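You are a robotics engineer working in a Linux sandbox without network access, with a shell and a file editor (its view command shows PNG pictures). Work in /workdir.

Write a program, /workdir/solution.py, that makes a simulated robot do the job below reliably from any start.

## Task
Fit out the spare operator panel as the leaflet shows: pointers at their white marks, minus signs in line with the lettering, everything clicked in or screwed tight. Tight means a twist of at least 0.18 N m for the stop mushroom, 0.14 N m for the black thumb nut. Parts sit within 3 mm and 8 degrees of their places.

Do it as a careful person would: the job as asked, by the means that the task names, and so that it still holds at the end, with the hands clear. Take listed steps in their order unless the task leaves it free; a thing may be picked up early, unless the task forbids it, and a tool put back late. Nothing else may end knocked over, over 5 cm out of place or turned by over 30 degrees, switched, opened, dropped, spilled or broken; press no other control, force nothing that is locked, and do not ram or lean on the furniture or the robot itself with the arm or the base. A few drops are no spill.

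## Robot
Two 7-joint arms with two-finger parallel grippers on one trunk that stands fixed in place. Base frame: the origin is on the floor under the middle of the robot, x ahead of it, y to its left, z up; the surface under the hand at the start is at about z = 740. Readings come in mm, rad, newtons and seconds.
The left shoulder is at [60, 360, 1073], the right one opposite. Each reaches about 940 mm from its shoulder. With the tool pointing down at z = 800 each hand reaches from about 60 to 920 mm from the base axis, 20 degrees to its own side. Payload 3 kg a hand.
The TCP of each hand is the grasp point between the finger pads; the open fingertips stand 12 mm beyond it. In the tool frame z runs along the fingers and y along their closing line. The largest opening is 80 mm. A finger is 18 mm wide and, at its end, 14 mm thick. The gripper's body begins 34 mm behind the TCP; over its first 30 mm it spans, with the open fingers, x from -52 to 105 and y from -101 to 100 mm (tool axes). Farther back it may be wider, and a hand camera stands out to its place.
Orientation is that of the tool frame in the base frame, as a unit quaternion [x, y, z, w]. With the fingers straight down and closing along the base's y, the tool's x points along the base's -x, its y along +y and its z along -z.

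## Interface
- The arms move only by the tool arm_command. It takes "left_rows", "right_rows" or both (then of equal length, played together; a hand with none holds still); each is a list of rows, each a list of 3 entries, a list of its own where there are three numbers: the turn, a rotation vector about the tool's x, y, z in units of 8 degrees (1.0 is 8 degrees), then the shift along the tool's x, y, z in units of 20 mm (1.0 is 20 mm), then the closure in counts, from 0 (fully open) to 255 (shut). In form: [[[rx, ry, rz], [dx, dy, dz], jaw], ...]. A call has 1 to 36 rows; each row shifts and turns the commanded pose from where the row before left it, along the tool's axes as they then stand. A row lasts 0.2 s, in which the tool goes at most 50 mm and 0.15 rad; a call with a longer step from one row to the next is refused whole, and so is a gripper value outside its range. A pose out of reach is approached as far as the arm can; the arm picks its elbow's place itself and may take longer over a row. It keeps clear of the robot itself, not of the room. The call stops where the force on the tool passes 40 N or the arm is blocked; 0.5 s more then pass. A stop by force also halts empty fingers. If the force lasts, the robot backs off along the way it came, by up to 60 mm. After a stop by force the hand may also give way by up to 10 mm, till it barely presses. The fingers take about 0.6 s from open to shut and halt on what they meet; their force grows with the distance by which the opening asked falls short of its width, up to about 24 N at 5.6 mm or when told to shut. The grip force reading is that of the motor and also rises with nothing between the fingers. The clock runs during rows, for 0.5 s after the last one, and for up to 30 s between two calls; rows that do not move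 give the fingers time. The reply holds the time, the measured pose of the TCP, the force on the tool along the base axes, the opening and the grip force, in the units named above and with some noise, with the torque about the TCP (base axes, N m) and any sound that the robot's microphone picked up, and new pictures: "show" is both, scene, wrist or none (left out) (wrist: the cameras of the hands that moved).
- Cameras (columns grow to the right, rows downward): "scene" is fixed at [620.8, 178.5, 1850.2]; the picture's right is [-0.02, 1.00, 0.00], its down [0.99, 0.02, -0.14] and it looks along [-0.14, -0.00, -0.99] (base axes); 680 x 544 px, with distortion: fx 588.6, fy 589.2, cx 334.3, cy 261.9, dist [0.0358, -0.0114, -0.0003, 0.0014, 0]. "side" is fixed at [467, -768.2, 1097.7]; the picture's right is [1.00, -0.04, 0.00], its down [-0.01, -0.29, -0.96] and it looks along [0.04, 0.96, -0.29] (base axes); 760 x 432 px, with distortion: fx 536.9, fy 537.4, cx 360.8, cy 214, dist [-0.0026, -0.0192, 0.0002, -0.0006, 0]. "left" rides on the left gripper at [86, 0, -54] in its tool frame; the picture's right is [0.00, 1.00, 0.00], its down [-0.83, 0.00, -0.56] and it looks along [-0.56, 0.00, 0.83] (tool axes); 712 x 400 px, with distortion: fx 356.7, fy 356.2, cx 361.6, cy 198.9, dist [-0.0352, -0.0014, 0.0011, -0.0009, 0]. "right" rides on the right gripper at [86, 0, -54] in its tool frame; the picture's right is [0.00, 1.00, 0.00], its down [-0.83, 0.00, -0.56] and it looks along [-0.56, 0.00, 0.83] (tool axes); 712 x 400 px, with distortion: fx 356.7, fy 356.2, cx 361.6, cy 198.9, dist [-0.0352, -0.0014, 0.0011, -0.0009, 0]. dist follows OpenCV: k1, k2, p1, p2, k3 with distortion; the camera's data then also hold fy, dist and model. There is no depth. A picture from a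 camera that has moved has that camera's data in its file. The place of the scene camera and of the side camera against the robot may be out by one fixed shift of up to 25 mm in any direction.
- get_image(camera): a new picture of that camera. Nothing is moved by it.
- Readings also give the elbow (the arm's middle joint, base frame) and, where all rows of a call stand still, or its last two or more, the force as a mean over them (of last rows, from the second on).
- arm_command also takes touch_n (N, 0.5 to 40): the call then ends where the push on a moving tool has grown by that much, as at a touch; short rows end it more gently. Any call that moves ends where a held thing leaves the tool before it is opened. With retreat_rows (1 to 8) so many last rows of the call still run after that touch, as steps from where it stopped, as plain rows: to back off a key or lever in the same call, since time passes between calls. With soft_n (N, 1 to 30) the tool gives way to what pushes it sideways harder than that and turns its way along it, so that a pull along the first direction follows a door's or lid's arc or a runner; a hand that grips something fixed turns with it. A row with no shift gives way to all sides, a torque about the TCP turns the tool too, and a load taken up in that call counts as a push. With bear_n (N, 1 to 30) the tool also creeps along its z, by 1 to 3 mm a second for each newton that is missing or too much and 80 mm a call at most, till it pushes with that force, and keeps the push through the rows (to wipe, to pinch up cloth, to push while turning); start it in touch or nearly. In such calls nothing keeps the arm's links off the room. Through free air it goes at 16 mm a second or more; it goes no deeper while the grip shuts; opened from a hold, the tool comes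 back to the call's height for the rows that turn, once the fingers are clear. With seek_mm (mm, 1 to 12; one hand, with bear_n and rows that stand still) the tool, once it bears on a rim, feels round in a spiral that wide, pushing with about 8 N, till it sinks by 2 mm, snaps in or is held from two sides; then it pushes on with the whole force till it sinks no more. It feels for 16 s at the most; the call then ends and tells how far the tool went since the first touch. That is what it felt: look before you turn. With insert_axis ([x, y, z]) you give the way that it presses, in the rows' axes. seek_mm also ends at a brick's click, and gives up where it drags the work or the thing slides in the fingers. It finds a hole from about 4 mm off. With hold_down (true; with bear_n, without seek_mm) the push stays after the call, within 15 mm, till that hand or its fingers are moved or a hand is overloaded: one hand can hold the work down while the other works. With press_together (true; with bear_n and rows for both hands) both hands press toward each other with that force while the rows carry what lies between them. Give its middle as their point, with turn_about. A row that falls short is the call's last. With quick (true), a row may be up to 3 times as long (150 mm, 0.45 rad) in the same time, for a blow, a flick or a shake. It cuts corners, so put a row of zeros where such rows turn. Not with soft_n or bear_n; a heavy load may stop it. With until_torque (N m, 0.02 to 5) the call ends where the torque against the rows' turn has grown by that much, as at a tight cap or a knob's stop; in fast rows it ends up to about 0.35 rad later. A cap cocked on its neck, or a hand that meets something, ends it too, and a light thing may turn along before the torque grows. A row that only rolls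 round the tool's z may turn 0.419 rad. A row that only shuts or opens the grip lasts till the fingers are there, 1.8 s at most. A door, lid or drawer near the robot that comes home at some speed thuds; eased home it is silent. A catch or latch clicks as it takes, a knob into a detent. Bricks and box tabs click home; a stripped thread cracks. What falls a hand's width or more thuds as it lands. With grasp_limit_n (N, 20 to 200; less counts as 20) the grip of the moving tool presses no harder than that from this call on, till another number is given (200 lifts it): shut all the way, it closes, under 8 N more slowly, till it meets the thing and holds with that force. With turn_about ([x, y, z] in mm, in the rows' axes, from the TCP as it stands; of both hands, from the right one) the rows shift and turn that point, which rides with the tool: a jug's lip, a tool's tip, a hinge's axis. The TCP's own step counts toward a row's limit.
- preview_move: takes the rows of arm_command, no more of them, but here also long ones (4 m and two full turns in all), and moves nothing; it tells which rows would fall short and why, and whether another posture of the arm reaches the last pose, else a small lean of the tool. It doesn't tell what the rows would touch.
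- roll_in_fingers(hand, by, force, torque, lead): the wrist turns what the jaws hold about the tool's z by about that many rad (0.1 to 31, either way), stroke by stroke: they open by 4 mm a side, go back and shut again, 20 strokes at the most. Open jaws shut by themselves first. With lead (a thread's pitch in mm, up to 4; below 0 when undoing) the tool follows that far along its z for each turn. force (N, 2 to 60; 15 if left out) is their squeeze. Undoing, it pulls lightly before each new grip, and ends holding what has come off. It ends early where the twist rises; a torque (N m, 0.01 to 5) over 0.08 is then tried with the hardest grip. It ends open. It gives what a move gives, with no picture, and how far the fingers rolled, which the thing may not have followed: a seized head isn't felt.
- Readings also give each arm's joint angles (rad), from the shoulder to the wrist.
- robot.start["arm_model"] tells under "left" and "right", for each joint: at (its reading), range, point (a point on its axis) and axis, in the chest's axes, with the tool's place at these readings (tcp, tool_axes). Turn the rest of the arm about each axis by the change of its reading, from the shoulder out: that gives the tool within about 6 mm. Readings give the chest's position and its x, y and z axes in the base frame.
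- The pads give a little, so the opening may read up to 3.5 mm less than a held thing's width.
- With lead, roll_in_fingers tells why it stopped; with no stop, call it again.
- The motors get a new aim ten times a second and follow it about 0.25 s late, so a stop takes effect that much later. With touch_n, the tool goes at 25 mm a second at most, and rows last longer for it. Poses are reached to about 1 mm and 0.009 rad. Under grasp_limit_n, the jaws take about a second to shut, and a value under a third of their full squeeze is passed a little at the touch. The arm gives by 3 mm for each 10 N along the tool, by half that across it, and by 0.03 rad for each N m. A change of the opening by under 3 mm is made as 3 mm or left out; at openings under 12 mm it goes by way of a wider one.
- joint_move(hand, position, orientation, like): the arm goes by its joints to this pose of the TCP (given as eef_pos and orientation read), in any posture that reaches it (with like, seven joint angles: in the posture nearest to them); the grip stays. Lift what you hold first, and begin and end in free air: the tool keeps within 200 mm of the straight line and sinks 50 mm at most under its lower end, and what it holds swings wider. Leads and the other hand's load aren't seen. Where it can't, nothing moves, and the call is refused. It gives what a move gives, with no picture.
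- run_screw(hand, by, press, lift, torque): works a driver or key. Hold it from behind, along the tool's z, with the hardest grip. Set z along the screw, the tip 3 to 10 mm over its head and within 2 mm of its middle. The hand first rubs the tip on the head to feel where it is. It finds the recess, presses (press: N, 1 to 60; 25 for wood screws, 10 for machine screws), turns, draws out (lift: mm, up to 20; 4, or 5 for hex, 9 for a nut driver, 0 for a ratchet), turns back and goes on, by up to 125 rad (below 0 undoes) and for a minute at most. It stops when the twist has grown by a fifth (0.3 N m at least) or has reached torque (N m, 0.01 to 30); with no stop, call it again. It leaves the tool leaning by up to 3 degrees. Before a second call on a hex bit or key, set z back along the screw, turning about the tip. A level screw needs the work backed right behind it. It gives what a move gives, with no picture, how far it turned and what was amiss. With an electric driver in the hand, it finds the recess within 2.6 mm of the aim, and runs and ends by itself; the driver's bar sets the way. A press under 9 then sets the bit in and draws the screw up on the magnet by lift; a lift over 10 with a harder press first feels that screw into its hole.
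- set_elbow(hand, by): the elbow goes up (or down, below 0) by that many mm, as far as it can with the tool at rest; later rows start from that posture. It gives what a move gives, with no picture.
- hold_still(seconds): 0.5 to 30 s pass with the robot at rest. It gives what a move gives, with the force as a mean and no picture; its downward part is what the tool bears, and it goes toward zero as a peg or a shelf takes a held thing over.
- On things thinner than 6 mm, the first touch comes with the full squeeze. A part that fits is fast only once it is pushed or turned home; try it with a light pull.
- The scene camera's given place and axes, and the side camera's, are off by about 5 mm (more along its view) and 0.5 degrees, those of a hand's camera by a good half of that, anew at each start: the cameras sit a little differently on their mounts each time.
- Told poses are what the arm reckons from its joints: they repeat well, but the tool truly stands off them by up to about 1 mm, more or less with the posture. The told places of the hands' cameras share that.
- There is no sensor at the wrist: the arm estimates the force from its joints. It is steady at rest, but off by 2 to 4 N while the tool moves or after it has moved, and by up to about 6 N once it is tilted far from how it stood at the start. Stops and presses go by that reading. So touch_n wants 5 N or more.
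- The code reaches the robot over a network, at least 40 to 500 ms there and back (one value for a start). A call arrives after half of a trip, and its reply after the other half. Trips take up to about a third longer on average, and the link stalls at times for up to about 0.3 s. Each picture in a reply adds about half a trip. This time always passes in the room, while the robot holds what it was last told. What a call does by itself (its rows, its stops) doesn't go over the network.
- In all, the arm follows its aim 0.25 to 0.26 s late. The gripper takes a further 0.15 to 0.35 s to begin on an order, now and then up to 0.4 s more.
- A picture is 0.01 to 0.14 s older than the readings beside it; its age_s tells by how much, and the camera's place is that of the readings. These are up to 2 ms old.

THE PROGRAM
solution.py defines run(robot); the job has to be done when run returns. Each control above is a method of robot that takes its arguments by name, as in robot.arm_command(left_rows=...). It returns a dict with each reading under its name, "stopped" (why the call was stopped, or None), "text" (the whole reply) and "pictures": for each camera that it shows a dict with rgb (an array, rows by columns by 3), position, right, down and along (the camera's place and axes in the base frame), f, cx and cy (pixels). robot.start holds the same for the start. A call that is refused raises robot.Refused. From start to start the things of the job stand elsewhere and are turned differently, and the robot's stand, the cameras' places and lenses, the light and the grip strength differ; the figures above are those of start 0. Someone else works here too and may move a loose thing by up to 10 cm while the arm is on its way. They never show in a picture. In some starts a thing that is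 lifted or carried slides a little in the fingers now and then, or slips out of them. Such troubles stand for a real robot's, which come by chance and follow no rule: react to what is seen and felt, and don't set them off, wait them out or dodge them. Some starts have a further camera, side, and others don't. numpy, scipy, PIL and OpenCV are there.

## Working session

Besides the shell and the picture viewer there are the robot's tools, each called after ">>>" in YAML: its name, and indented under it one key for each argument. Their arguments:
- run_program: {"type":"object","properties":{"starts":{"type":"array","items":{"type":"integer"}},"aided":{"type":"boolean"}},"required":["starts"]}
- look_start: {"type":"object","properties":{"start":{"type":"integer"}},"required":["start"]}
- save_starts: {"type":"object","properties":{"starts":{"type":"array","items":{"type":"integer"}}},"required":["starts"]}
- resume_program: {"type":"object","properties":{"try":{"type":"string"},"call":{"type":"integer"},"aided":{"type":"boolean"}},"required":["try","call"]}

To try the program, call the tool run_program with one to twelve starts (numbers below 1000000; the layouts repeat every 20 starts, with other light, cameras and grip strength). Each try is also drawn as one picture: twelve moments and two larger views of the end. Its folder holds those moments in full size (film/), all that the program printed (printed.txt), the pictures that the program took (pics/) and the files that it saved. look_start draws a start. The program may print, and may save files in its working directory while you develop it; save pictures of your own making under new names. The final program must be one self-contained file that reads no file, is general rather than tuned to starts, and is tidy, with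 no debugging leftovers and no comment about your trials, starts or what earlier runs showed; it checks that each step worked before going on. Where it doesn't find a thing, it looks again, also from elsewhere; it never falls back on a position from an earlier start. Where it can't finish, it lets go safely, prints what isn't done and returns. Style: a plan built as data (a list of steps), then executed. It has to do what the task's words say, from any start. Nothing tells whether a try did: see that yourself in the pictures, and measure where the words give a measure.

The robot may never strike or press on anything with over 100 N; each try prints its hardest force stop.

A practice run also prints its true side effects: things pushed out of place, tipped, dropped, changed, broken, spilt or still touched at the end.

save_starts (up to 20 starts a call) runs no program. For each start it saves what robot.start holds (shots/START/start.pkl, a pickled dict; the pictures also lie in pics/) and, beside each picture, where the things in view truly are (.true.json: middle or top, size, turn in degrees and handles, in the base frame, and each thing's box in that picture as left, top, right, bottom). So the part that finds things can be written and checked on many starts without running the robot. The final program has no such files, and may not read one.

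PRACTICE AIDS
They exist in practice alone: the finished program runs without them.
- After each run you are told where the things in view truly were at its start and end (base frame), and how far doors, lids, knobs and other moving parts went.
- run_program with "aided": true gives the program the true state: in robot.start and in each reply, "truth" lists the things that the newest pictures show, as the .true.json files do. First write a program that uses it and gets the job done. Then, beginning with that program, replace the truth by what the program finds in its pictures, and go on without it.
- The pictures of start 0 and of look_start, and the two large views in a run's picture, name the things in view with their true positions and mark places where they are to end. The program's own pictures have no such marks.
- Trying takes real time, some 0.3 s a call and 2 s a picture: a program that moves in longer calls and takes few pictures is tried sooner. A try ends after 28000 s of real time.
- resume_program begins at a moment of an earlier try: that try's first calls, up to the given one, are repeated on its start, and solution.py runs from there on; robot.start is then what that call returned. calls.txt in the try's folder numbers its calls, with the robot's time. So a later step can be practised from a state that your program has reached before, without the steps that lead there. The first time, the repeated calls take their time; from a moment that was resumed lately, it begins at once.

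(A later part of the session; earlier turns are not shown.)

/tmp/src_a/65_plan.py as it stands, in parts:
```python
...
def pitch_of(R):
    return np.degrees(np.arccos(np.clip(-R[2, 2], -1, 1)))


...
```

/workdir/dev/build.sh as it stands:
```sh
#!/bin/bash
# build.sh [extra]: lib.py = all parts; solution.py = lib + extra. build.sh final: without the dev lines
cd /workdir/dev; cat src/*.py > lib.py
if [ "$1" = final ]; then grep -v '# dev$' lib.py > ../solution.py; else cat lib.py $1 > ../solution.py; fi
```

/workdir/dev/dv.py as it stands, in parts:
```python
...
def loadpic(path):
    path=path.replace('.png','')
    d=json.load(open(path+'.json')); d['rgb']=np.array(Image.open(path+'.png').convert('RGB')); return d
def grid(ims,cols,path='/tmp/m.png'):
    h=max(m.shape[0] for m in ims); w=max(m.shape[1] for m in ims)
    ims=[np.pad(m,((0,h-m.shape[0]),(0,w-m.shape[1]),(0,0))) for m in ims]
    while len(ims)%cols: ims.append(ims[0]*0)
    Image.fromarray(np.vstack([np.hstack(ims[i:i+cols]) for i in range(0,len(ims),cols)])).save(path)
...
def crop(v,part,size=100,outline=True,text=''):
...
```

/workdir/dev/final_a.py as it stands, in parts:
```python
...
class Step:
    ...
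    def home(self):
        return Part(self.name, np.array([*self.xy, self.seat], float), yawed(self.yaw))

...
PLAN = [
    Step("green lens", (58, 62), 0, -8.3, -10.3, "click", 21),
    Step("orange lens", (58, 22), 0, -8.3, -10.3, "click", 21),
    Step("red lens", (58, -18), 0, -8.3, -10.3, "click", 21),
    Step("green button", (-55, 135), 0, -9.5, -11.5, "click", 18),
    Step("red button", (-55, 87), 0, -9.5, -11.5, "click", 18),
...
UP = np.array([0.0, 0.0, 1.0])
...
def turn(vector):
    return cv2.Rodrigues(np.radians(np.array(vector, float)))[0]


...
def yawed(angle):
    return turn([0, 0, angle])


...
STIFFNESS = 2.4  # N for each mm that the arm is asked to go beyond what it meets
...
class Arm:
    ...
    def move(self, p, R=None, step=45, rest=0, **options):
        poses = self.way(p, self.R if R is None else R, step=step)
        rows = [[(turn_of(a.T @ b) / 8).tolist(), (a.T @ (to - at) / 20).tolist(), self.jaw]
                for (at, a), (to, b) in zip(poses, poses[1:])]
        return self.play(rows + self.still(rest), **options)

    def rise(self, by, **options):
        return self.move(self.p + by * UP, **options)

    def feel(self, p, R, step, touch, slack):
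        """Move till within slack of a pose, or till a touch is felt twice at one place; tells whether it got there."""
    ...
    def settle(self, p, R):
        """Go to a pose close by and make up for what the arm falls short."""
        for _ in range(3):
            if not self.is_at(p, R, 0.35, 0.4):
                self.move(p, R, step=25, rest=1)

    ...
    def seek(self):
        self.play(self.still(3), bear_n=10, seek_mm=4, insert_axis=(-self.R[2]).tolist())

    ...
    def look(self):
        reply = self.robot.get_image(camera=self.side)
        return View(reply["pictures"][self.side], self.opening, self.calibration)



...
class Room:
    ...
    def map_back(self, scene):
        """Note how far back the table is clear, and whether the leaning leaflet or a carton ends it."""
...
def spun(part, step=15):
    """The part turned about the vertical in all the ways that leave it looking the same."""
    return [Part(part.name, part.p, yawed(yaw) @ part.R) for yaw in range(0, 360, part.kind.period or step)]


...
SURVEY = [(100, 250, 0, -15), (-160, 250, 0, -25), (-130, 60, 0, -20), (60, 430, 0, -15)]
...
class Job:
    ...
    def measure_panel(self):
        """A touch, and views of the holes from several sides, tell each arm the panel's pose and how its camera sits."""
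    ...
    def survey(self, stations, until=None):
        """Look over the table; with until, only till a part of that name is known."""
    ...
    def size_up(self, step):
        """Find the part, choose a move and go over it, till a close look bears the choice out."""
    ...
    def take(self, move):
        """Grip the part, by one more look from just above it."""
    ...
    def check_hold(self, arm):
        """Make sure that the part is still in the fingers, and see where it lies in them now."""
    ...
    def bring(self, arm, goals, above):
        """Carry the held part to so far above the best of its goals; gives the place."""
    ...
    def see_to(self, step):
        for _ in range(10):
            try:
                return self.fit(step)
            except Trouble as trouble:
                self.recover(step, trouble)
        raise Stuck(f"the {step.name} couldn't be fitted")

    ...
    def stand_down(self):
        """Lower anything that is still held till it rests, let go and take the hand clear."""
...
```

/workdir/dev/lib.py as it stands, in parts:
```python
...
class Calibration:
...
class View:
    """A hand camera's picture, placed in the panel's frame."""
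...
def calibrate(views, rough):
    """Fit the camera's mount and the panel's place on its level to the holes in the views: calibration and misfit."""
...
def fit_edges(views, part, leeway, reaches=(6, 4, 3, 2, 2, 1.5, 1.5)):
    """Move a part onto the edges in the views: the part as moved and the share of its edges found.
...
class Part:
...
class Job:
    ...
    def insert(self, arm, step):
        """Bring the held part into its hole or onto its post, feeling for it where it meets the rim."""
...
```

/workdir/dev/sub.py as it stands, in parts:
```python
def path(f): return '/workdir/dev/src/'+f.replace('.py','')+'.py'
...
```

```bash
cd /workdir; ls runs/041_start*/log.txt | head -2; grep -A14 "^STEP thumb" runs/041_start*/log.txt | head -18 | cut -c1-250;  for d in runs/024_* runs/026* runs/029* runs/037* runs/041*; do [ -f $d/log.txt ] && awk -v d=$d '/^STEP/{s=$2" "$3} (s=="thumb nut"||s=="stop mushroom") && ($1=="in"||$1=="hold"||$1=="seek"){print d, s, $0}' $d/log.txt; done > /tmp/screws.txt; grep "thumb nut" /tmp/screws.txt | cut -c6-150
```

```text
runs/041_start264/log.txt
runs/041_start267/log.txt
runs/041_start264/log.txt:STEP thumb nut (-50, -112) attempt 0 t 1205.0
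runs/041_start264/log.txt-  move right [-216.2  -64.2  -38.4] cost 2.7 yaw -15 pitch -10 w 26 doubt 0.0 -> [ -50.  -112.    25.9] pitch 10
runs/041_start264/log.txt-   reposed [-197.6  -69.2   80. ] [0.  0.  0.6 2.7 0.2 0.6 0.7] [0.4 0.  0.2 2.6 0.2 0.6 0.7]
runs/041_start264/log.txt-   sight [-216.4  -62.1  -38.4] tilt 0 agreement 1.80 match 0.91 n 1 
runs/041_start264/log.txt-  move right [-216.4  -62.1  -38.4] cost 2.3 yaw -15 pitch -10 w 26 doubt 0.0 -> [ -50.  -112.    25.9] pitch 10
runs/041_start264/log.txt-   agree [-0.1 -0.1  0. ] turn 0.0 share 0.90 match 0.96 
runs/041_start264/log.txt-   grip [-0.   0.1  0.2] w 25.3 of 25.5 [ 0.8  0.7 -0.2] 27.2
runs/041_start264/log.txt-   hold [ 0.1  1.  -0.6] share 0.88 w 25.3 
runs/041_start264/log.txt-   in [-0.   0.2  8.4] [ 0.2 -1.2  1.4] underside 34.3 short 0.0
runs/041_start264/log.txt-   roll [ -51.6 -112.3   48.9] ['fingers rolled: 6.301', 'strokes: 4']
runs/041_start264/log.txt-   roll [ -51.5 -112.4   47. ] ['fingers rolled: 6.301', 'strokes: 4']
runs/041_start264/log.txt-   roll [ -51.8 -112.4   46.2] ['fingers rolled: 6.301', 'strokes: 4']
runs/041_start264/log.txt-   roll [ -51.2 -112.3   44.7] ['fingers rolled: 6.301', 'strokes: 4']
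runs/041_start264/log.txt-   roll [ -51.8 -112.3   42.9] ['fingers rolled: 6.301', 'strokes: 4']
runs/041_start264/log.txt-   roll [ -51.5 -112.1   43.3] ['fingers rolled: 5.637', 'strokes: 5', 'stopped: the twist at the wrist rose to the torque asked for']
--
runs/041_start267/log.txt:STEP thumb nut (-50, -112) attempt 0 t 1426.7
runs/041_start267/log.txt-  move right [137.6 -85.  -38.4] cost 2.7 yaw 0 pitch -10 w 26 doubt 0.0 -> [ -50.  -112.    25.9] pitch 10
024_start100 thumb nut    hold [ 0.1  0.1 -0.7] [0. 0. 0.] share 0.33 w 25.3 
024_start100 thumb nut    in [-0.1  1.4  8. ] [0.2 1.6 3.7] underside 33.9 short 0.0
024_start102 thumb nut    hold [ 0.   0.8 -0.2] [0. 0. 0.] share 0.66 w 24.9 
024_start102 thumb nut    in [-0.1  0.2  8.3] [ 1.7  1.2 -0.5] underside 34.2 short 0.0
024_start103 thumb nut    hold [ 0.   1.4 -0.2] [0. 0. 0.] share 0.42 w 25.1 
024_start103 thumb nut    in [-0.5  0.5  8.2] [-1.5 -0.3  1.6] underside 34.1 short 0.0
024_start104 thumb nut    hold [-0.1  1.2  0.4] [0. 0. 0.] share 0.44 w 25.1 
024_start104 thumb nut    in [ 0.3 -0.1  7.8] [-0.1  0.4  0.1] underside 33.7 short 0.0
024_start106 thumb nut    hold [ 0.1  0.1 -0.5] [0. 0. 0.] share 0.38 w 24.8 
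024_start106 thumb nut    in [ 1.1 -0.7  7.9] [-0.6 -0.5  3.2] underside 33.8 short 0.0
024_start108 thumb nut    hold [-0.  -0.6 -0.6] [0. 0. 0.] share 0.66 w 24.8 
024_start108 thumb nut    in [-0.2  0.8  8.4] [0.6 0.8 1.2] underside 34.3 short 0.0
024_start109 thumb nut    hold [ 0. -0. -0.] [0. 0. 0.] share 0.64 w 24.8 
024_start109 thumb nut    in [-0.5  0.2  7.8] [-0.5  1.3 -0.6] underside 33.7 short 0.0
024_start112 thumb nut    hold [ 0.   0.3 -0.3] [0. 0. 0.] share 0.60 w 24.6 
024_start112 thumb nut    in [-0.6 -0.1  8.6] [-2.  -0.7 -4.4] underside 34.5 short 0.0
024_start113 thumb nut    hold [ 0.   0.8 -0.1] [0. 0. 0.] share 0.56 w 24.5 
024_start113 thumb nut    in [-1.2  0.   7.5] [-1.1  1.1 -0.7] underside 33.4 short 0.0
024_start116 thumb nut    hold [-0.   0.8  0.5] [0. 0. 0.] share 0.31 w 24.8 
024_start116 thumb nut    in [-0.1 -0.6 10.5] [-0.5 -0.5  1.3] underside 36.4 short 0.0
024_start117 thumb nut    hold [ 0.   0.5 -0.2] [0. 0. 0.] share 0.57 w 24.8 
024_start117 thumb nut    in [-0.4  0.2  7.8] [ 0.8 -0.9  0.6] underside 33.7 short 0.0
024_start118 thumb nut    hold [ 0.  -0.7 -0.4] [0. 0. 0.] share 0.49 w 25.0 
024_start118 thumb nut    in [-0.4  0.7  8.1] [-0.8 -1.5 -3.5] underside 34.0 short 0.0
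026_start201 thumb nut    hold [-0.   0.8  1.3] share 0.84 w 24.8 
026_start201 thumb nut    in [-0.   0.2  7.9] [0.4 1.2 3.8] underside 33.8 short 0.0
026_start205 thumb nut    hold [ 0.8  0.7 -1.3] share 0.36 w 24.8 
026_start205 thumb nut    in [-0.1  0.7 11.2] [ 2.5 -1.2 -0.4] underside 37.2 short 0.0
026_start207 thumb nut    hold [-0.  -1.1  0. ] share 0.81 w 25.0 
026_start207 thumb nut    in [-0.2  0.2  8. ] [-0.8  1.1  1.8] underside 33.9 short 0.0
026_start210 thumb nut    hold [ 0.  -1.6 -0. ] share 0.86 w 24.7 
026_start210 thumb nut    in [0.3 0.  8. ] [-0.7  0.7  1.5] underside 33.9 short 0.0
026_start215 thumb nut    hold [ 0.  -0.2  0.1] share 0.81 w 24.8 
026_start215 thumb nut    in [-0.2  0.3  8.3] [-4.8  0.2  2.7] underside 34.2 short 0.0
026_start219 thumb nut    hold [-0.2  0.2 -0.4] share 0.49 w 24.4 
026_start219 thumb nut    hold [-0.3 -0.1  0.1] share 0.25 w 24.8 
026_start219 thumb nut    hold [-0.   1.6 -0.3] share 0.84 w 24.6 
026_start219 thumb nut    in [0.1 0.2 8.2] [-1.3  0.3  2.1] underside 34.1 short 0.0
029_start200 thumb nut    hold [-0.1 -1.   0.4] share 0.88 w 24.6 
029_start200 thumb nut    in [ 1.  -0.3  7.5] [ 0.  -4.5  2.3] underside 33.4 short 0.0
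029_start214 thumb nut    hold [ 0.  -1.  -0.4] share 0.86 w 24.8 
029_start214 thumb nut    in [ 0.5 -1.3  8.4] [ 0.2 -1.9  1.9] underside 34.3 short 0.0
029_start215 thumb nut    hold [ 0.   1.4 -0.3] share 0.88 w 25.2 
029_start215 thumb nut    in [ 0.4 -0.6  7.9] [1.5 0.2 0.9] underside 33.8 short 0.0
029_start216 thumb nut    hold [ 0.   0.7 -0.1] share 0.95 w 25.0 
029_start216 thumb nut    in [ 0.2 -0.4  8.2] [-2.1 -0.6  5.1] underside 34.1 short 0.0
029_start217 thumb nut    hold [-0.   0.2  0.3] share 0.89 w 24.8 
029_start217 thumb nut    in [-0.  -0.1  8. ] [ 0.2 -0.3  0.9] underside 33.9 short 0.0
029_start235 thumb nut    hold [ 0.   0.9 -0.3] share 0.87 w 25.1 
029_start235 thumb nut    in [ 0.5 -0.   8.1] [ 3.6 -0.1 -1.6] underside 34.0 short 0.0
037_start255 thumb nut    hold [-0.   1.7  0.4] share 0.88 w 25.0 
037_start255 thumb nut    in [0.3 0.2 7.7] [-0.1 -1.3  0.6] underside 33.7 short 0.0
037_start261 thumb nut    hold [ 0.  -0.9  0.1] share 0.82 w 25.2 
037_start261 thumb nut    in [ 0.3 -0.3  8.5] [ 0.1 -0.1  1. ] underside 34.4 short 0.0
037_start262 thumb nut    hold [-0.  -1.  -0.1] share 0.88 w 24.6 
037_start262 thumb nut    in [0.6 0.2 8.1] [ 2.9 -1.   2. ] underside 34.0 short 0.0
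037_start263 thumb nut    hold [-0.   0.3 -0.2] share 0.86 w 25.3 
037_start263 thumb nut    in [ 0.1 -0.5  8.3] [ 0.  -1.   1.9] underside 34.2 short 0.0
037_start264 thumb nut    hold [ 0.   0.5 -0. ] share 0.82 w 25.3 
037_start264 thumb nut    in [ 0.1 -0.8  7.9] [ 2.7 -1.8  1.6] underside 33.8 short 0.0
037_start264 thumb nut    hold [ 0.   1.  -0.4] share 0.87 w 25.0 
037_start264 thumb nut    hold [ 0.   0.4 -0.6] share 0.73 w 25.0 
037_start264 thumb nut    in [-0.5 -0.7  8.5] [-3.1 -4.2 -1.9] underside 34.4 short 0.0
037_start266 thumb nut    hold [-0.1 -1.2  0.6] share 0.79 w 24.6 
037_start266 thumb nut    in [ 0.7 -0.6  7.4] [ 2. -1.  0.] underside 33.3 short 0.0
041_start264 thumb nut    hold [ 0.1  1.  -0.6] share 0.88 w 25.3 
041_start264 thumb nut    in [-0.   0.2  8.4] [ 0.2 -1.2  1.4] underside 34.3 short 0.0
041_start267 thumb nut    hold [ 0.  -1.6 -0.1] share 0.86 w 24.9 
041_start267 thumb nut    in [-0.3 -0.2  7.9] [-1.7  1.4  1.9] underside 33.8 short 0.0
041_start268 thumb nut    hold [-0.   1.3  0.3] share 0.85 w 24.7 
041_start268 thumb nut    in [ 0.7 -0.7  7.8] [0.5 0.  1.3] underside 33.7 short 0.0
041_start269 thumb nut    hold [ 0.  -1.4 -0.2] share 0.84 w 24.7 
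041_start269 thumb nut    in [ 0.3 -0.2  8.5] [-0.5  0.3 -1.4] underside 34.4 short 0.0
041_start270 thumb nut    hold [ 0.  -0.1 -0.1] share 0.76 w 24.9 
041_start270 thumb nut    in [0.3 0.1 8.2] [0.9 1.9 0.5] underside 34.1 short 0.0
041_start271 thumb nut    hold [-0.   1.2 -0. ] share 0.83 w 25.0 
041_start271 thumb nut    in [-0.3  0.1  7.7] [1.  0.4 1.4] underside 33.6 short 0.0
041_start272 thumb nut    hold [ 0.   0.3 -0.2] share 0.87 w 25.0 
041_start272 thumb nut    in [ 0.4 -0.4  8.2] [ 0.5 -0.6  1.2] underside 34.1 short 0.0
041_start273 thumb nut    hold [ 0.   1.3 -0.1] share 0.67 w 25.0 
041_start273 thumb nut    in [ 0.1 -0.   8.2] [-2.1 -0.5  4.6] underside 34.1 short 0.0
041_start278 thumb nut    hold [-0.  -1.3  0.2] share 0.89 w 24.8 
041_start278 thumb nut    in [ 0.3 -0.3  7.6] [ 1.6 -1.9  0.9] underside 33.5 short 0.0
041_start279 thumb nut    hold [ 0.  -1.  -0.4] share 0.89 w 24.7 
041_start279 thumb nut    in [ 0.1 -0.   8.3] [ 0.4 -0.7 -1. ] underside 34.2 short 0.0
```

```bash
cd /workdir/dev; cat src/*.py > lib.py; cat > /tmp/r316.py <<'E'
import sys; sys.path.insert(0,'/workdir/dev')
from dv import *
def pics(run,side):
    fs=sorted(glob.glob('/workdir/runs/%s/pics/*_%s.png'%(run,side)),key=lambda f:int(os.path.basename(f).split('_')[0]))
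    return [f[:-4] for f in fs if not os.path.basename(f).startswith('000')]
run='045_start316'
F=pics(run,'right'); print([os.path.basename(f) for f in F[:10]])
for z in (785.5,786.2,787):
    c,m=calibrate([View(loadpic(f),80,Calibration(np.zeros(6),np.r_[575,-50,z])) for f in F[:6]],Calibration(np.zeros(6),np.r_[575,-50,z]))
    print(z,c.origin,c.yaw,c.mount,m)
    v0=View(loadpic(F[-2]),25.5+14,c); v=View(loadpic(F[-1]),25,c)
    print('near tool',v0.tool_p,'pitch',pitch_of(v0.tool_R),'hold tool',v.tool_p,pitch_of(v.tool_R))
    held=Part('thumb nut',v.tool_p-[0,0,16.5],np.eye(3))
    for dz in (0,):
        leeway = np.c_[np.array([3 * held.R[:, 2], 1.5 * v.tool_R[:, 1]]), np.zeros((2, 3))]
        seen,share=fit_edges([v],held,leeway,(12, 8, 6, 4, 3, 2, 2, 1.5)); print(seen.p-held.p,share, seen.p)
grid([crop(v,held,400),crop(v,seen,400)],2)
E
python3 /tmp/r316.py; cat src/65_plan.py
```

```text
['046_right', '048_right', '052_right', '054_right', '058_right', '062_right', '065_right', '067_right', '070_right', '072_right']
785.5 [575.06 -50.81 785.5 ] -0.1308813999774536 [ 0.54  0.56 -1.95 -0.16  0.15 -0.07] 0.15750075267794017
near tool [ 127.86 -315.32  -12.07] pitch 0.41068503986537697 hold tool [ -49.67 -112.65   61.99] 0.5816688814723869
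[-0.01 -0.02 -0.18] 0.88 [ -49.68 -112.66   45.31]
786.2 [575.08 -50.8  786.2 ] -0.15120394506641352 [ 0.42  0.59 -2.84 -0.22  0.16 -0.09] 0.20236979823498658
near tool [ 127.94 -315.29  -12.77] pitch 0.41068503986537697 hold tool [ -49.66 -112.68   61.29] 0.5816688814723869
[-0.   -0.    0.64] 0.8888888888888888 [ -49.66 -112.68   45.43]
787 [575.1  -50.78 787.  ] -0.1684903279454083 [ 0.31  0.66 -3.8  -0.27  0.18 -0.1 ] 0.23117454314180463
near tool [ 128.02 -315.26  -13.57] pitch 0.41068503986537697 hold tool [ -49.64 -112.71   60.49] 0.5816688814723869
[0.02 0.04 1.55] 0.8969072164948454 [ -49.61 -112.67   45.54]

# ---------------------------------------------------------------- room for the hand

def shell(half, *profile):
    """Points 6 mm apart on a surface that runs along y and has this profile in x and z."""
    line = np.vstack([np.linspace(a, b, int(np.hypot(*np.subtract(a, b)) / 6) + 2) for a, b in zip(profile, profile[1:])])
    return np.array([(x, y, z) for x, z in line for y in np.linspace(-half, half, half // 3 + 2)])


PAD = spread((-9, 9), (0,), (-6, FINGERTIP))
FINGER = np.vstack([spread((-9, -3, 3, 9), (0, 7, 14), (12, 4)), spread((-9, 0, 9), (16,), (-6,)),
                    spread((-10, 0, 10), (22,), (-14,)), spread((-10, 0, 10), (28,), (-22,))])
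HAND_BODY = np.vstack([  # the palm, the bracket behind it, the camera and the wrist, with some room to spare
    shell(103, (-33, -85), (-33, -57), (-19.5, -32), (19.5, -32), (33, -57), (33, -85)),
    shell(20, (-54, -77), (-54, -41), (-30, -41)), shell(24, (68, -43), (99, -43), (112, -63)),
    *[ring(58, z, n=16) for z in (-100, -150, -200)]])
LOAD = np.vstack([ring(29, 14, n=8), ring(15, 28, n=8)])  # what a held part may take up
COLUMNS, DEPTHS = np.arange(-640, 641, 8), np.arange(120, 420, 4)
LEAFLET_LEAN, CARTON_TOP = 0.56, TABLE + 90


def hand_points(opening):
    finger = FINGER + [0, opening / 2, 0]
    return np.vstack([finger, finger * [1, -1, 1], HAND_BODY])


def column_of(points):
    return np.clip(np.round((points[..., 1] - COLUMNS[0]) / 8).astype(int), 0, len(COLUMNS) - 1)


class Room:
    """What the hand has to keep clear of."""

    def __init__(self):
        self.loose, self.fitted = [], []
        self.free = np.zeros((len(DEPTHS), len(COLUMNS)), bool)
        self.brown = self.free.copy()
        self.front, self.leaning = np.full(len(COLUMNS), DEPTHS[0]), np.zeros(len(COLUMNS), bool)

    def map_back(self, scene):
        """Note how far back the table is clear, and whether the leaning leaflet or a carton ends it."""
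        cells = spread(DEPTHS, COLUMNS, (TABLE,)).reshape(*self.free.shape, 3)
        rgb, shown = scene.view.sample(scene.rgb, cells), scene.view.shows(cells)
        self.free |= shown & table_coloured(rgb)
        self.brown |= shown & (rgb[..., 0] > 1.35 * rgb[..., 2])
        taken = ~self.free
        for part in self.loose:
            taken &= np.hypot(*np.moveaxis(cells - part.middle, 2, 0)[:2]) > part.kind.radius + 18

        def share_behind(mask):
            return cv2.blur(np.float32(mask), (3, 12), anchor=(1, 0), borderType=cv2.BORDER_REPLICATE)

        starts = taken & (share_behind(taken) > 0.6)
        starts[-1] = True
        first = starts.argmax(0)
        self.front = minimum_filter1d(DEPTHS[first], 3)
        self.leaning = share_behind(self.brown)[first, np.arange(len(first))] < 0.2

    def holds(self, part):
        """Whether a part lies in front of the things at the back, as the leaflet's pictures of parts don't."""
        return not self.free.any() or part.middle[0] < self.front[column_of(part.middle)]

    def gaps(self, points, but=None):
        """The least distance of the points from each thing in the room, except the part given."""
        solids = np.array([(x, y, r, z) for x, y, r, z in POSTS]
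                          + [(*part.middle[:2], np.hypot(*(part.points - part.middle)[:, :2].T).max(), part.points[:, 2].max())
                             for part in self.loose + self.fitted if part is not but])
        low = points[points[:, 2] <= max(solids[:, 3].max(), points[:, 2].min()) + 25]
        aside = np.hypot(low[:, :1] - solids[:, 0], low[:, 1:2] - solids[:, 1]) - solids[:, 2]
        blocks = [np.maximum((abs(low[:, :2]) - half).max(1), low[:, 2] - top).min()
                  for half, top in ((PANEL_HALF, 0), (FEET_HALF, TABLE + 5))]
        column = column_of(points)
        setback = np.where(self.leaning[column], LEAFLET_LEAN * (points[:, 2] - TABLE), 200 * (points[:, 2] > CARTON_TOP))
        return np.r_[np.maximum(aside, low[:, 2:] - solids[:, 3]).min(0), blocks, points[:, 2].min() - TABLE,
                     (self.front[column] + setback - points[:, 0]).min() - 4]

    def clearance(self, p, R):
        """How far the open hand, with what it may hold, keeps from everything."""
        return self.gaps(np.vstack([hand_points(80), LOAD]) @ R.T + p).min()

    def crowding(self, p, R, opening, level, but):
        """A cost for how near the hand comes to things; infinite where it may touch one."""
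        points = hand_points(opening) @ R.T + p
        tips = np.s_[:2 * len(FINGER), 2]
        points[tips] = np.maximum(points[tips], level + 7)  # the fingertips are meant to come near their level
        gaps = self.gaps(points, but)
        return np.inf if gaps.min() < 0 else 3 * np.exp(-gaps / 3).sum() + 8 * max(1.5 - gaps.min(), 0)

    def tightness(self, points):
        """Likewise for a piece of the arm, whose place is less sure."""
        gap = self.gaps(points).min()
        return np.inf if gap < 8 else max(24 - gap, 0) / 2

    def clearings(self, arm):
        """A few roomy places on the table that the arm reaches with ease."""
        spots = spread(range(-300, 101, 25), range(-425, 426, 25), (TABLE + 10,))
        room = np.array([np.delete(self.gaps(spot[None]), -2).min() for spot in spots])
        reach = np.hypot(*(spots - arm.chain.points[0])[:, :2].T)
        merit = np.minimum(room, 130) - 0.4 * np.maximum(abs(reach - 540) - 60, 0) - 0.05 * abs(spots[:, 1])
        merit -= np.maximum(arm.across(spots) - 40, 0)
        chosen = []
        for spot in spots[np.argsort(-merit), :2]:
            if len(chosen) < 3 and all(np.hypot(*(spot - other)) > 60 for other in chosen):
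                chosen.append(spot)
        return chosen

    def rests(self, arm, part):
        """The part, the same way up, in those places."""
        return [resting(part.name, xy, yawed(yaw) @ part.R, TABLE) for xy in self.clearings(arm) for yaw in range(0, 360, 30)]


# ---------------------------------------------------------------- choosing grasps

PICK_PLAY, RELEASE_PLAY = 9, 6  # how much wider than a part the fingers open
EASY, HARD = 8, 16  # costs of a move


@dataclass(eq=False)
class Grasp:
    p: np.ndarray
    R: np.ndarray
    width: float
    least: float = 0  # the width may shrink to this, if the part turns in the jaws
    doubt: float = 0  # a cost for being shallow or askew


@dataclass(eq=False)
class Place:
    p: np.ndarray
    R: np.ndarray
    goal: Part    # where the part is to be
    short: float  # by how much the fingertips keep it from getting there


@dataclass(eq=False)
class Move:
    """One transfer of a part."""
    cost: float
    arm: Arm
    part: Part
    grasp: Grasp
    place: Place
    seats: bool = False


def lowest_tcp(R, level):
    """The height at which the fingertips just clear the level."""
    return level + 1.8 + FINGERTIP * abs(R[2, 2]) + 9 * abs(R[2, 0]) + 25 * abs(R[2, 1])


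def pitch_of(R):
    return np.degrees(np.arccos(np.clip(-R[2, 2], -1, 1)))


def grasps(part, rough):
    """The ways to take a part from above with the jaws level; rough ones may leave it turned in the jaws."""
    kind, axis, points = part.kind, part.R[:, 2], part.points
    tilted, lying = abs(axis[2]) < 0.996, abs(axis[2]) < 0.8
    facing = heading(axis if tilted else part.R[:, 0])
    for yaw in range(0, 360, 10 if rough else 15):
        askew = abs(wrapped(yaw, 90)) if lying or kind.square else abs(wrapped(yaw, 180)) * tilted
        line = tool_axes(facing + yaw)[:, 1]
        across = (points - part.middle) @ line
        width, point = np.ptp(across), part.middle + line * (across.max() + across.min()) / 2
        if askew and not rough:
            continue
        by_waist = lying and yaw % 180 == 0
        if by_waist:
            width, point = kind.width, part.p + axis * kind.waist
        elif axis[2] > 0.8:
            width, point = width if kind.square else kind.width, part.p + axis * kind.grip
        least = min(kind.width, kind.height) if lying and not by_waist else kind.width if askew else width
        touched = [points[side * (points - point) @ line > width / 2 - 1.3, 2].max(initial=-99) for side in (1, -1)]
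        top = point[2] + 2 if by_waist and not kind.square else min(touched)
        for pitch in np.arange(-50, 31, 2.5 if rough else 10):
            R = tool_axes(facing + yaw, pitch)
            deepest, highest = max(point[2], lowest_tcp(R, part.level)), lowest_tcp(R, top - 6)
            for lift in np.unique(np.clip(np.arange(0, 16 if rough else 6, 2.5), 0, max(highest - deepest, 0))):
                p = np.r_[point[:2], deepest + lift]
                if by_waist or axis[2] > 0.8:
                    on_skirt = kind.skirt + 1.5 - ((PAD @ R.T + p - part.p) @ axis).min()
                    p += axis * [1, 1, axis[2] > 0] * max(on_skirt, 0)
                yield Grasp(p, R, width, least, lift / 5 + askew / 10)


def spun(part, step=15):
    """The part turned about the vertical in all the ways that leave it looking the same."""
    return [Part(part.name, part.p, yawed(yaw) @ part.R) for yaw in range(0, 360, part.kind.period or step)]


def tipped(part, grasp, spots, lean):
    """The part tipped about the jaws' line to within lean of its next resting attitude on the way to upright."""
    wanted = (part.kind.side if part.tilt > 140 else 0) + lean
    tips = [turn(grasp.R[:, 1] * sign * (part.tilt - wanted)) for sign in (1, -1)]
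    return [resting(part.name, xy, yawed(yaw - heading(grasp.R[:, 1])) @ tip @ part.R, 0 if over_panel(xy) else TABLE)
            for tip in tips if abs((tip @ part.R)[2, 2] - np.cos(np.radians(wanted))) < 0.01
            for xy in spots if over_panel(xy) or -0.6 < (tip @ grasp.R)[2, 0] < 0.83 for yaw in range(0, 360, 15)]


class Planner:
    """Weighs grasps and places for one arm and one part by room, reach and lean of the hand."""

    def __init__(self, room, arm, part):
        self.room, self.arm, self.part, self.known = room, arm, part, {}

    def cost(self, p, R, opening, level, limit):
        """What a pose of the hand costs; only worked out in full if that is less than the limit."""
        cost = pitch_of(R) / 25 if pitch_of(R) < 79 else np.inf
        for term, work_out in (("room", lambda: self.room.crowding(p, R, opening, level, self.part)),
                               ("reach", lambda: self.arm.strain(p, R)),
                               ("wrist", lambda: self.room.tightness(self.arm.chain.wrist(p, R)))):
            if cost >= limit:
                return np.inf
            key = (term, np.r_[p * 2, R.ravel() * 100, opening].astype(int).tobytes())
                self.known[key] = work_out()
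            cost += self.known[key]
        return cost

    def place(self, grasp, held, goals, limit=np.inf):
        """The best of the goals for a part that lies as held does in this grasp: cost and place."""
        best = limit, None
        for goal in goals:
            motion = goal.R @ held.R.T
            p, R = goal.p + motion @ (grasp.p - held.p), motion @ grasp.R
            level = max(goal.level, goal.points[:, 2].min())
            short = max(0, lowest_tcp(R, level) - 0.5 - p[2])
            if short < 4.5:
                p, cost = p + UP * short, short / 2 + (3 - np.trace(motion)) / 10 + np.linalg.norm(p - grasp.p) / 1000
                cost += self.cost(p, R, grasp.width + RELEASE_PLAY, level, best[0] - cost)
                if cost < best[0]:
                    best = cost, Place(p, R, goal, short)
        return best

    def options(self, part, rough=False):
        """The grasps of the part, lying thus, the handiest first, each with the cost of getting there."""
        costs = [(grasp.doubt + (3 - np.trace(self.arm.R.T @ grasp.R)) / 12 + np.linalg.norm(grasp.p - self.arm.p) / 1000, grasp)
                 for grasp in grasps(part, rough)]
        return sorted(costs, key=lambda option: option[0] + pitch_of(option[1].R) / 25)

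    def transfer(self, part, options, goals, limit):
        """The best move of the part to one of its goals; None if none costs less than the limit."""
        best = None
        for cost, grasp in options:
            cost += self.cost(grasp.p, grasp.R, grasp.width + PICK_PLAY, part.level, limit - cost)
            if cost < limit:
                more, place = self.place(grasp, part, goals(grasp), limit - cost)
                if place:
                    best, limit = Move(cost + more, self.arm, part, grasp, place), cost + more - 0.1
        return best

    def onward(self, part, step, limit):
        """Seat the part if it is upright, else tip it up: all the way, or so far that it falls into place."""
        options = self.options(part)
        if part.tilt < 30:
            move = self.transfer(part, options, lambda grasp: spun(step.home), limit)
            return move and replace(move, seats=True)
        move = self.transfer(part, options, lambda grasp: tipped(part, grasp, BARE_SPOTS, 0), limit)
        if move or limit <= EASY:
            return move
        spots = [*BARE_SPOTS, *self.room.clearings(self.arm)]
        return self.transfer(part, options, lambda grasp: tipped(part, grasp, spots, part.kind.lean), limit)

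    def aside(self, step, planners, limit):
        """Move the part to a clear spot from which it costs less than the limit to go on."""
        options, rests = self.options(self.part, rough=True), self.room.rests(self.arm, self.part)
        while move := self.transfer(self.part, options, lambda grasp: rests, 25):
            rest = move.place.goal
            if any(planner.onward(rest, step, limit) for planner in planners):
                return replace(move, cost=move.cost + limit)
            rests.remove(rest)
        return None


def cheapest(moves):
    return min(filter(None, moves), key=lambda move: move.cost, default=None)


def choose(room, arms, part, step):
    """The next move for a part: onward if that is easy, else first aside; None if there is no way."""
    planners = [Planner(room, arm, part) for arm in arms]
    move = cheapest(planner.onward(part, step, HARD) for planner in planners)
    for limit in (EASY, HARD - 3):
        if not move or move.cost > limit + 2:
            move = cheapest([move] + [planner.aside(step, planners, limit) for planner in planners])
    return move
```

```bash
cd /workdir; grep -h "STOPPED" runs/041*/log.txt runs/037*/log.txt runs/029*/log.txt | cut -c1-220 | sort | uniq -c | sort -rn | head -20; cat dev/x_tight.py; cat > dev/x_nut.py <<'E'

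ALL = list(PLAN)
def run(robot):
    job = Job(robot)
    job.measure_panel()
    for scene in job.survey(SURVEY): job.room.map_back(scene)
    for i in (14, 16): job.see_to(PLAN[i])
    step = PLAN[18]
    job.size_up(step); arm = job.move.arm; job.take(job.move)
    def unload():
        for _ in range(2):
            if arm.force[2] > 3: arm.rise(arm.force[2] / STIFFNESS - 0.5)
    def pull():
        unload()
        z = arm.p[2]
        free = arm.feel(arm.p + 6 * UP, arm.R, 1, 9, 1.5)
        print("   pull: free", free, "rose %.1f" % (arm.p[2] - z), arm.force, (arm.reply["stopped"] or "")[:80])
        return free
    for off in ([0, 0], [1.5, 0], [0, 2.2], [-3, 0], [0, -4]):
        place = job.bring(arm, spun(step.home), step.mouth - step.seat + 8)
        o = np.r_[off, 0]
        arm.settle(arm.p + o, arm.R)
        arm.feel(place.p + o + UP * (step.rest - step.seat - 0.7), place.R, 2.5, 8, 2.5)
        print(off, "in", arm.held.p - step.home.p * [1, 1, 0], arm.force, arm.reply["text"].splitlines()[-1][:100])
        if arm.held.p[2] > 35.2:
            for _ in range(2):
                arm.seek(); print("   seek", arm.held.p - step.home.p * [1, 1, 0], arm.force, (arm.reply["stopped"] or "")[:150], "t", arm.reply["time"])
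            job.check_hold(arm); print("   seen", arm.held.p - step.home.p * [1, 1, 0])
        if not pull():
            break
    job.stand_down()
E
cd dev; ./build.sh x_nut.py
```

```text
      1    STOPPED: stopped in row 6 (left hand): the held thing left the tool; the commanded pose is now the measured one [ 44.6 131.2  61. ] [0.  0.3 0.5]
      1    STOPPED: stopped in row 4 (right hand): the held thing left the tool; the commanded pose is now the measured one [ -27.3 -222.1   79.9] [ 1.2 -0.5  0.8]
      1    STOPPED: stopped in row 4 (right hand): the held thing left the tool; the commanded pose is now the measured one [  35.4 -215.4   50.2] [-0.9  0.2 -0.7]
      1    STOPPED: stopped in row 3 (right hand): the held thing left the tool; the commanded pose is now the measured one [  18.8 -241.7   50.1] [ 1.2 -1.4  1.6]
      1    STOPPED: stopped in row 1 (left hand): the held thing left the tool; the commanded pose is now the measured one [ 48.1 125.3  58.2] [-0.4 -1.1  0.5]
import numpy as np
def run(robot):
    s = robot.start
    side = min(("left", "right"), key=lambda k: s[k + "_eef_pos"][2])
    for T in (0.34, 0.45, 0.6, 0.8, 1.2, 2):
        r = robot.roll_in_fingers(hand=side, by=1, torque=T, lead=0.01, force=60)
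        print(T, r[side + "_eef_pos"], r["fingers rolled"], [l[:100] for l in r["text"].splitlines() if l.startswith(("heard", "stopped", "strokes"))])
```

>>> run_program:
  starts: [316,314]

```text
start 316: the program ran to its end; ended at 355 s after 198 calls; force stops 0; side effects: none; picture: runs/047_start316/film.png
truly, at the start (base frame, mm): stop collar middle [504.0, 426.0, 745.0], turned 63.0 degrees; scale ring middle [795.0, -456.0, 744.0], turned -147.0 degrees; hand feed wheel middle [454.0, -389.0, 748.0], turned -101.0 degrees; green lamp lens middle [404.0, 227.0, 751.0], turned 0.0 degrees; orange lamp lens middle [694.0, 18.0, 751.0], turned 59.0 degrees; red lamp lens middle [284.0, 252.0, 751.0], turned -57.0 degrees; green push button middle [522.0, 344.0, 753.0], turned 97.0 degrees; red push button middle [667.0, 181.0, 753.0], turned 125.0 degrees; white push button middle [720.0, 117.0, 753.0], turned 24.0 degrees; blue push button middle [512.0, 230.0, 753.0], turned -76.0 degrees; pointer knob middle [593.0, 215.0, 749.0], turned -25.0 degrees; pointer knob middle [389.0, 63.0, 749.0], turned -82.0 degrees; pointer knob middle [634.0, -360.0, 749.0], turned 89.0 degrees; white plus keycap middle [720.0, -189.0, 750.0], turned 79.0 degrees; yellow minus keycap middle [674.0, -249.0, 750.0], turned -5.0 degrees; yellow minus keycap middle [399.0, -228.0, 750.0], turned -172.0 degrees
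truly, at the end (base frame, mm): stop collar middle [504.0, 426.0, 745.0], turned 63.0 degrees; scale ring middle [525.0, -162.0, 790.0], turned -146.0 degrees; hand feed wheel middle [525.0, -162.0, 804.0], turned -101.0 degrees; green lamp lens middle [404.0, 227.0, 751.0], turned 0.0 degrees; orange lamp lens middle [694.0, 18.0, 751.0], turned 59.0 degrees; red lamp lens middle [284.0, 252.0, 751.0], turned -57.0 degrees; green push button middle [522.0, 344.0, 753.0], turned 97.0 degrees; red push button middle [667.0, 181.0, 753.0], turned 125.0 degrees; white push button middle [720.0, 117.0, 753.0], turned 24.0 degrees; blue push button middle [512.0, 230.0, 753.0], turned -76.0 degrees; pointer knob middle [593.0, 215.0, 749.0], turned -25.0 degrees; pointer knob middle [389.0, 63.0, 749.0], turned -82.0 degrees; pointer knob middle [634.0, -360.0, 749.0], turned 89.0 degrees; white plus keycap middle [720.0, -189.0, 750.0], turned 79.0 degrees; yellow minus keycap middle [674.0, -249.0, 750.0], turned -5.0 degrees; yellow minus keycap middle [399.0, -228.0, 750.0], turned -172.0 degrees
[0, 0] in [ 0.6 -0.2 34. ] [ 0.6 -1.1 -1.2] stopped in row 6 (right hand): the force on the tool changed by as much as was asked; the commanded 
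   pull: free True rose 5.8 [ 0.6 -0.6 -1.2] 
[1.5, 0] in [ 0.7  0.2 34. ] [ 1.2 -0.8 -0.5] stopped in row 6 (right hand): the force on the tool changed by as much as was asked; the commanded 
   pull: free True rose 6.0 [ 1.1 -0.9 -0.4] 
[0, 2.2] in [ 0.3  1.7 36.8] [ 0.5 -1.3  0.2] stopped in row 3 (right hand): the force on the tool changed by as much as was asked; the commanded 
   seek [ 0.8 -0.4 33.9] [ 0.5 -0.6 -0.9] stopped in row 3 (right hand): it sank and bears again, or is held from two sides; the commanded pose is now the measured one t 279.4
   seek [ 0.9 -0.3 33.9] [ 1.   0.5 -0.6] stopped in row 3 (right hand): it sank and bears again, or is held from two sides; the commanded pose is now the measured one t 285.0
   seen [ 0.9 -0.  33.9]
   pull: free True rose 5.9 [ 0.6 -1.2 -0.3] 
[-3, 0] in [-2.8  0.2 37. ] [ 0.7 -1.2 -0.2] stopped in row 3 (right hand): the force on the tool changed by as much as was asked; the commanded 
   seek [ 0.6  0.  34. ] [ 0.3  0.1 -0.1] stopped in row 3 (right hand): it sank and bears again, or is held from two sides; the commanded pose is now the measured one t 310.1
   seek [ 0.8 -0.  33.9] [ 0.9  0.8 -1.2] stopped in row 3 (right hand): it sank and bears again, or is held from two sides; the commanded pose is now the measured one t 315.9
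   seen [ 0.8 -0.2 33.8]
   pull: free True rose 6.1 [ 0.  -1.6 -1.7] 
[0, -4] in [ 0.5 -4.1 37.1] [ 0.4 -1.6 -0.7] stopped in row 3 (right hand): the force on the tool changed by as much as was asked; the commanded 
   seek [ 0.7 -0.1 33.9] [ 1.  -1.1 -2.2] stopped in row 3 (right hand): it sank and bears again, or is held from two sides; the commanded pose is now the measured one t 335.7
   seek [ 0.8 -0.2 33.8] [ 1.5 -1.  -1.4] stopped in row 3 (right hand): it sank and bears again, or is held from two sides; the commanded pose is now the measured one t 343.9
   seen [ 0.8 -0.2 33.8]
   pull: free True rose 6.2 [ 1.  -1.4 -2.7]

start 314: the program ran to its end; ended at 344 s after 208 calls; force stops 0; side effects: none; picture: runs/047_start314/film.png
truly, at the start (base frame, mm): stop collar middle [687.0, 286.0, 745.0], turned -75.0 degrees; scale ring middle [660.0, -245.0, 744.0], turned -8.0 degrees; hand feed wheel middle [505.0, -332.0, 748.0], turned 178.0 degrees; green lamp lens middle [529.0, 490.0, 751.0], turned -139.0 degrees; orange lamp lens middle [804.0, 405.0, 751.0], turned 156.0 degrees; red lamp lens middle [650.0, 358.0, 751.0], turned 49.0 degrees; green push button middle [711.0, 206.0, 753.0], turned -131.0 degrees; red push button middle [439.0, 133.0, 753.0], turned -121.0 degrees; white push button middle [591.0, 313.0, 753.0], turned -167.0 degrees; blue push button middle [733.0, 75.0, 753.0], turned -113.0 degrees; pointer knob middle [562.0, 412.0, 749.0], turned 128.0 degrees; pointer knob middle [486.0, 394.0, 749.0], turned -58.0 degrees; pointer knob middle [404.0, -46.0, 749.0], turned 119.0 degrees; white plus keycap middle [390.0, 2.0, 750.0], turned 153.0 degrees; yellow minus keycap middle [702.0, -128.0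, 750.0], turned -122.0 degrees; yellow minus keycap middle [640.0, -159.0, 750.0], turned -25.0 degrees
truly, at the end (base frame, mm): stop collar middle [687.0, 286.0, 745.0], turned -75.0 degrees; scale ring middle [525.0, -62.0, 790.0], turned -8.0 degrees; hand feed wheel middle [525.0, -62.0, 804.0], turned 178.0 degrees; green lamp lens middle [529.0, 490.0, 751.0], turned -139.0 degrees; orange lamp lens middle [804.0, 405.0, 751.0], turned 156.0 degrees; red lamp lens middle [650.0, 358.0, 751.0], turned 49.0 degrees; green push button middle [711.0, 206.0, 753.0], turned -131.0 degrees; red push button middle [439.0, 133.0, 753.0], turned -121.0 degrees; white push button middle [591.0, 313.0, 753.0], turned -167.0 degrees; blue push button middle [733.0, 75.0, 753.0], turned -113.0 degrees; pointer knob middle [562.0, 412.0, 749.0], turned 128.0 degrees; pointer knob middle [486.0, 394.0, 749.0], turned -58.0 degrees; pointer knob middle [404.0, -46.0, 749.0], turned 119.0 degrees; white plus keycap middle [390.0, 2.0, 750.0], turned 153.0 degrees; yellow minus keycap middle [702.0, -128.0, 750.0], turned -122.0 degrees; yellow minus keycap middle [640.0, -159.0, 750.0], turned -25.0 degrees
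[0, 0] in [-0.1 -0.1 34.3] [-0.2  1.  -1.4] stopped in row 7 (right hand): the force on the tool changed by as much as was asked; the commanded 
   pull: free True rose 5.3 [-1.9  0.2 -1.7] 
[1.5, 0] in [ 1.4  0.1 36.3] [ 0.5 -0.9  0.5] stopped in row 3 (right hand): the force on the tool changed by as much as was asked; the commanded 
   seek [ 0.3 -0.5 33.8] [ 1.7  0.1 -1.1] stopped in row 3 (right hand): it sank and bears again, or is held from two sides; the commanded pose is now the measured one t 260.0
   seek [ 0.4 -0.4 33.7] [ 1.9  1.  -1.5] stopped in row 3 (right hand): it sank and bears again, or is held from two sides; the commanded pose is now the measured one t 265.7
   seen [ 0.5 -0.1 33.8]
   pull: free True rose 5.9 [ 1.5 -0.6 -0.2] 
[0, 2.2] in [ 0.6  1.6 36.3] [ 0.5 -2.8 -1. ] stopped in row 3 (right hand): the force on the tool changed by as much as was asked; the commanded 
   seek [ 0.2  0.2 33.8] [-0.1 -3.  -0.5] stopped in row 3 (right hand): it sank and bears again, or is held from two sides; the commanded pose is now the measured one t 285.5
   seek [ 0.3  0.2 33.7] [ 1.1 -1.9 -1.9] stopped in row 3 (right hand): it sank and bears again, or is held from two sides; the commanded pose is now the measured one t 289.5
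   seen [ 0.2  0.1 34.2]
   pull: free True rose 5.9 [ 0.7 -2.4 -1.4] 
[-3, 0] in [-0.4  0.4 34.2] [3.8 1.3 0.2] stopped in row 1 (right hand): the force on the tool changed by as much as was asked; the commanded 
   pull: free True rose 6.1 [ 0.9  1.4 -0.9] 
[0, -4] in [ 0.3 -3.9 37.8] [ 1.2 -1.9  0. ] stopped in row 4 (right hand): the force on the tool changed by as much as was asked; the commanded 
   seek [-0.7 -0.1 34.5] [ 1.4 -2.2 -0.5] stopped in row 3 (right hand): it sank and bears again, or is held from two sides; the commanded pose is now the measured one t 328.1
   seek [-0.6 -0.1 34.4] [ 2.  -1.5  0. ] stopped in row 3 (right hand): it sank and bears again, or is held from two sides; the commanded pose is now the measured one t 333.6
   seen [-0.3  0.4 34.5]
   pull: free True rose 6.2 [ 1.9 -0.6 -1.6]
```

```bash
cd /workdir; cat > dev/x_nut.py <<'E'

ALL = list(PLAN)
def run(robot):
    job = Job(robot)
    job.measure_panel()
    for scene in job.survey(SURVEY): job.room.map_back(scene)
    for i in (14, 16): job.see_to(PLAN[i])
    step = PLAN[18]
    job.size_up(step); arm = job.move.arm; job.take(job.move)
    O = step.home.p * [1, 1, 0]
    def say(tag):
        print("  ", tag, arm.held.p - O, "tilt %.1f" % arm.held.tilt, arm.force, "w %.1f" % arm.opening, (arm.reply["stopped"] or "")[27:110], [l for l in arm.reply["text"].splitlines() if l.startswith("heard")])
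    def pull(fast):
        z = arm.p[2]
        if fast: arm.rise(30)
        else: arm.feel(arm.p + 6 * UP, arm.R, 1, 9, 1.5)
        say("pull fast" if fast else "pull")
        return arm.p[2] - z > 4.5
    pick = int(robot.start["left_eef_pos"][0] * 10) % 2
    trials = [(0, 0, 0, 1, 0), (0, 0, 0, 1, 2), (0, 0, 3, 1, 0), (3, 0, 0, 0, 2), (0, 3, 0, 0, 2), (0, 0, 8, 0, 0), (6, 0, 0, 0, 2), (0, 6, 0, 0, 2), (0, 0, 20, 0, 0), (0, 10, 0, 0, 2), (0, 0, 45, 0, 0), (0, 0, 90, 0, 0)]
    for tx, ty, tz, fast, seeks in trials:
        print("trial", tx, ty, tz, fast, seeks)
        place = job.bring(arm, spun(step.home), step.mouth - step.seat + 8)
        T = turn(arm.R @ np.array([tx, ty, 0.]))
        under = arm.held.p
        R = T @ arm.R
        d = under + T @ (arm.p - under) - arm.p
        arm.settle(arm.p + d, R)
        arm.feel(place.p + d + UP * (step.rest - step.seat - 0.7), R, 2.5, 8, 2.5); say("in")
        for _ in range(seeks):
            arm.seek(); say("seek")
        if tz:
            arm.move(arm.p - UP, yawed(-tz) @ arm.R, rest=1); say("turned")
        if not pull(fast):
            arm.look()
            for _ in range(3):
                arm.move(arm.p, yawed(30) @ arm.R, rest=1); say("back")
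                if pull(False): break
            else: break
    job.stand_down()
E
cd dev; ./build.sh x_nut.py
```

```text
(no output)
```

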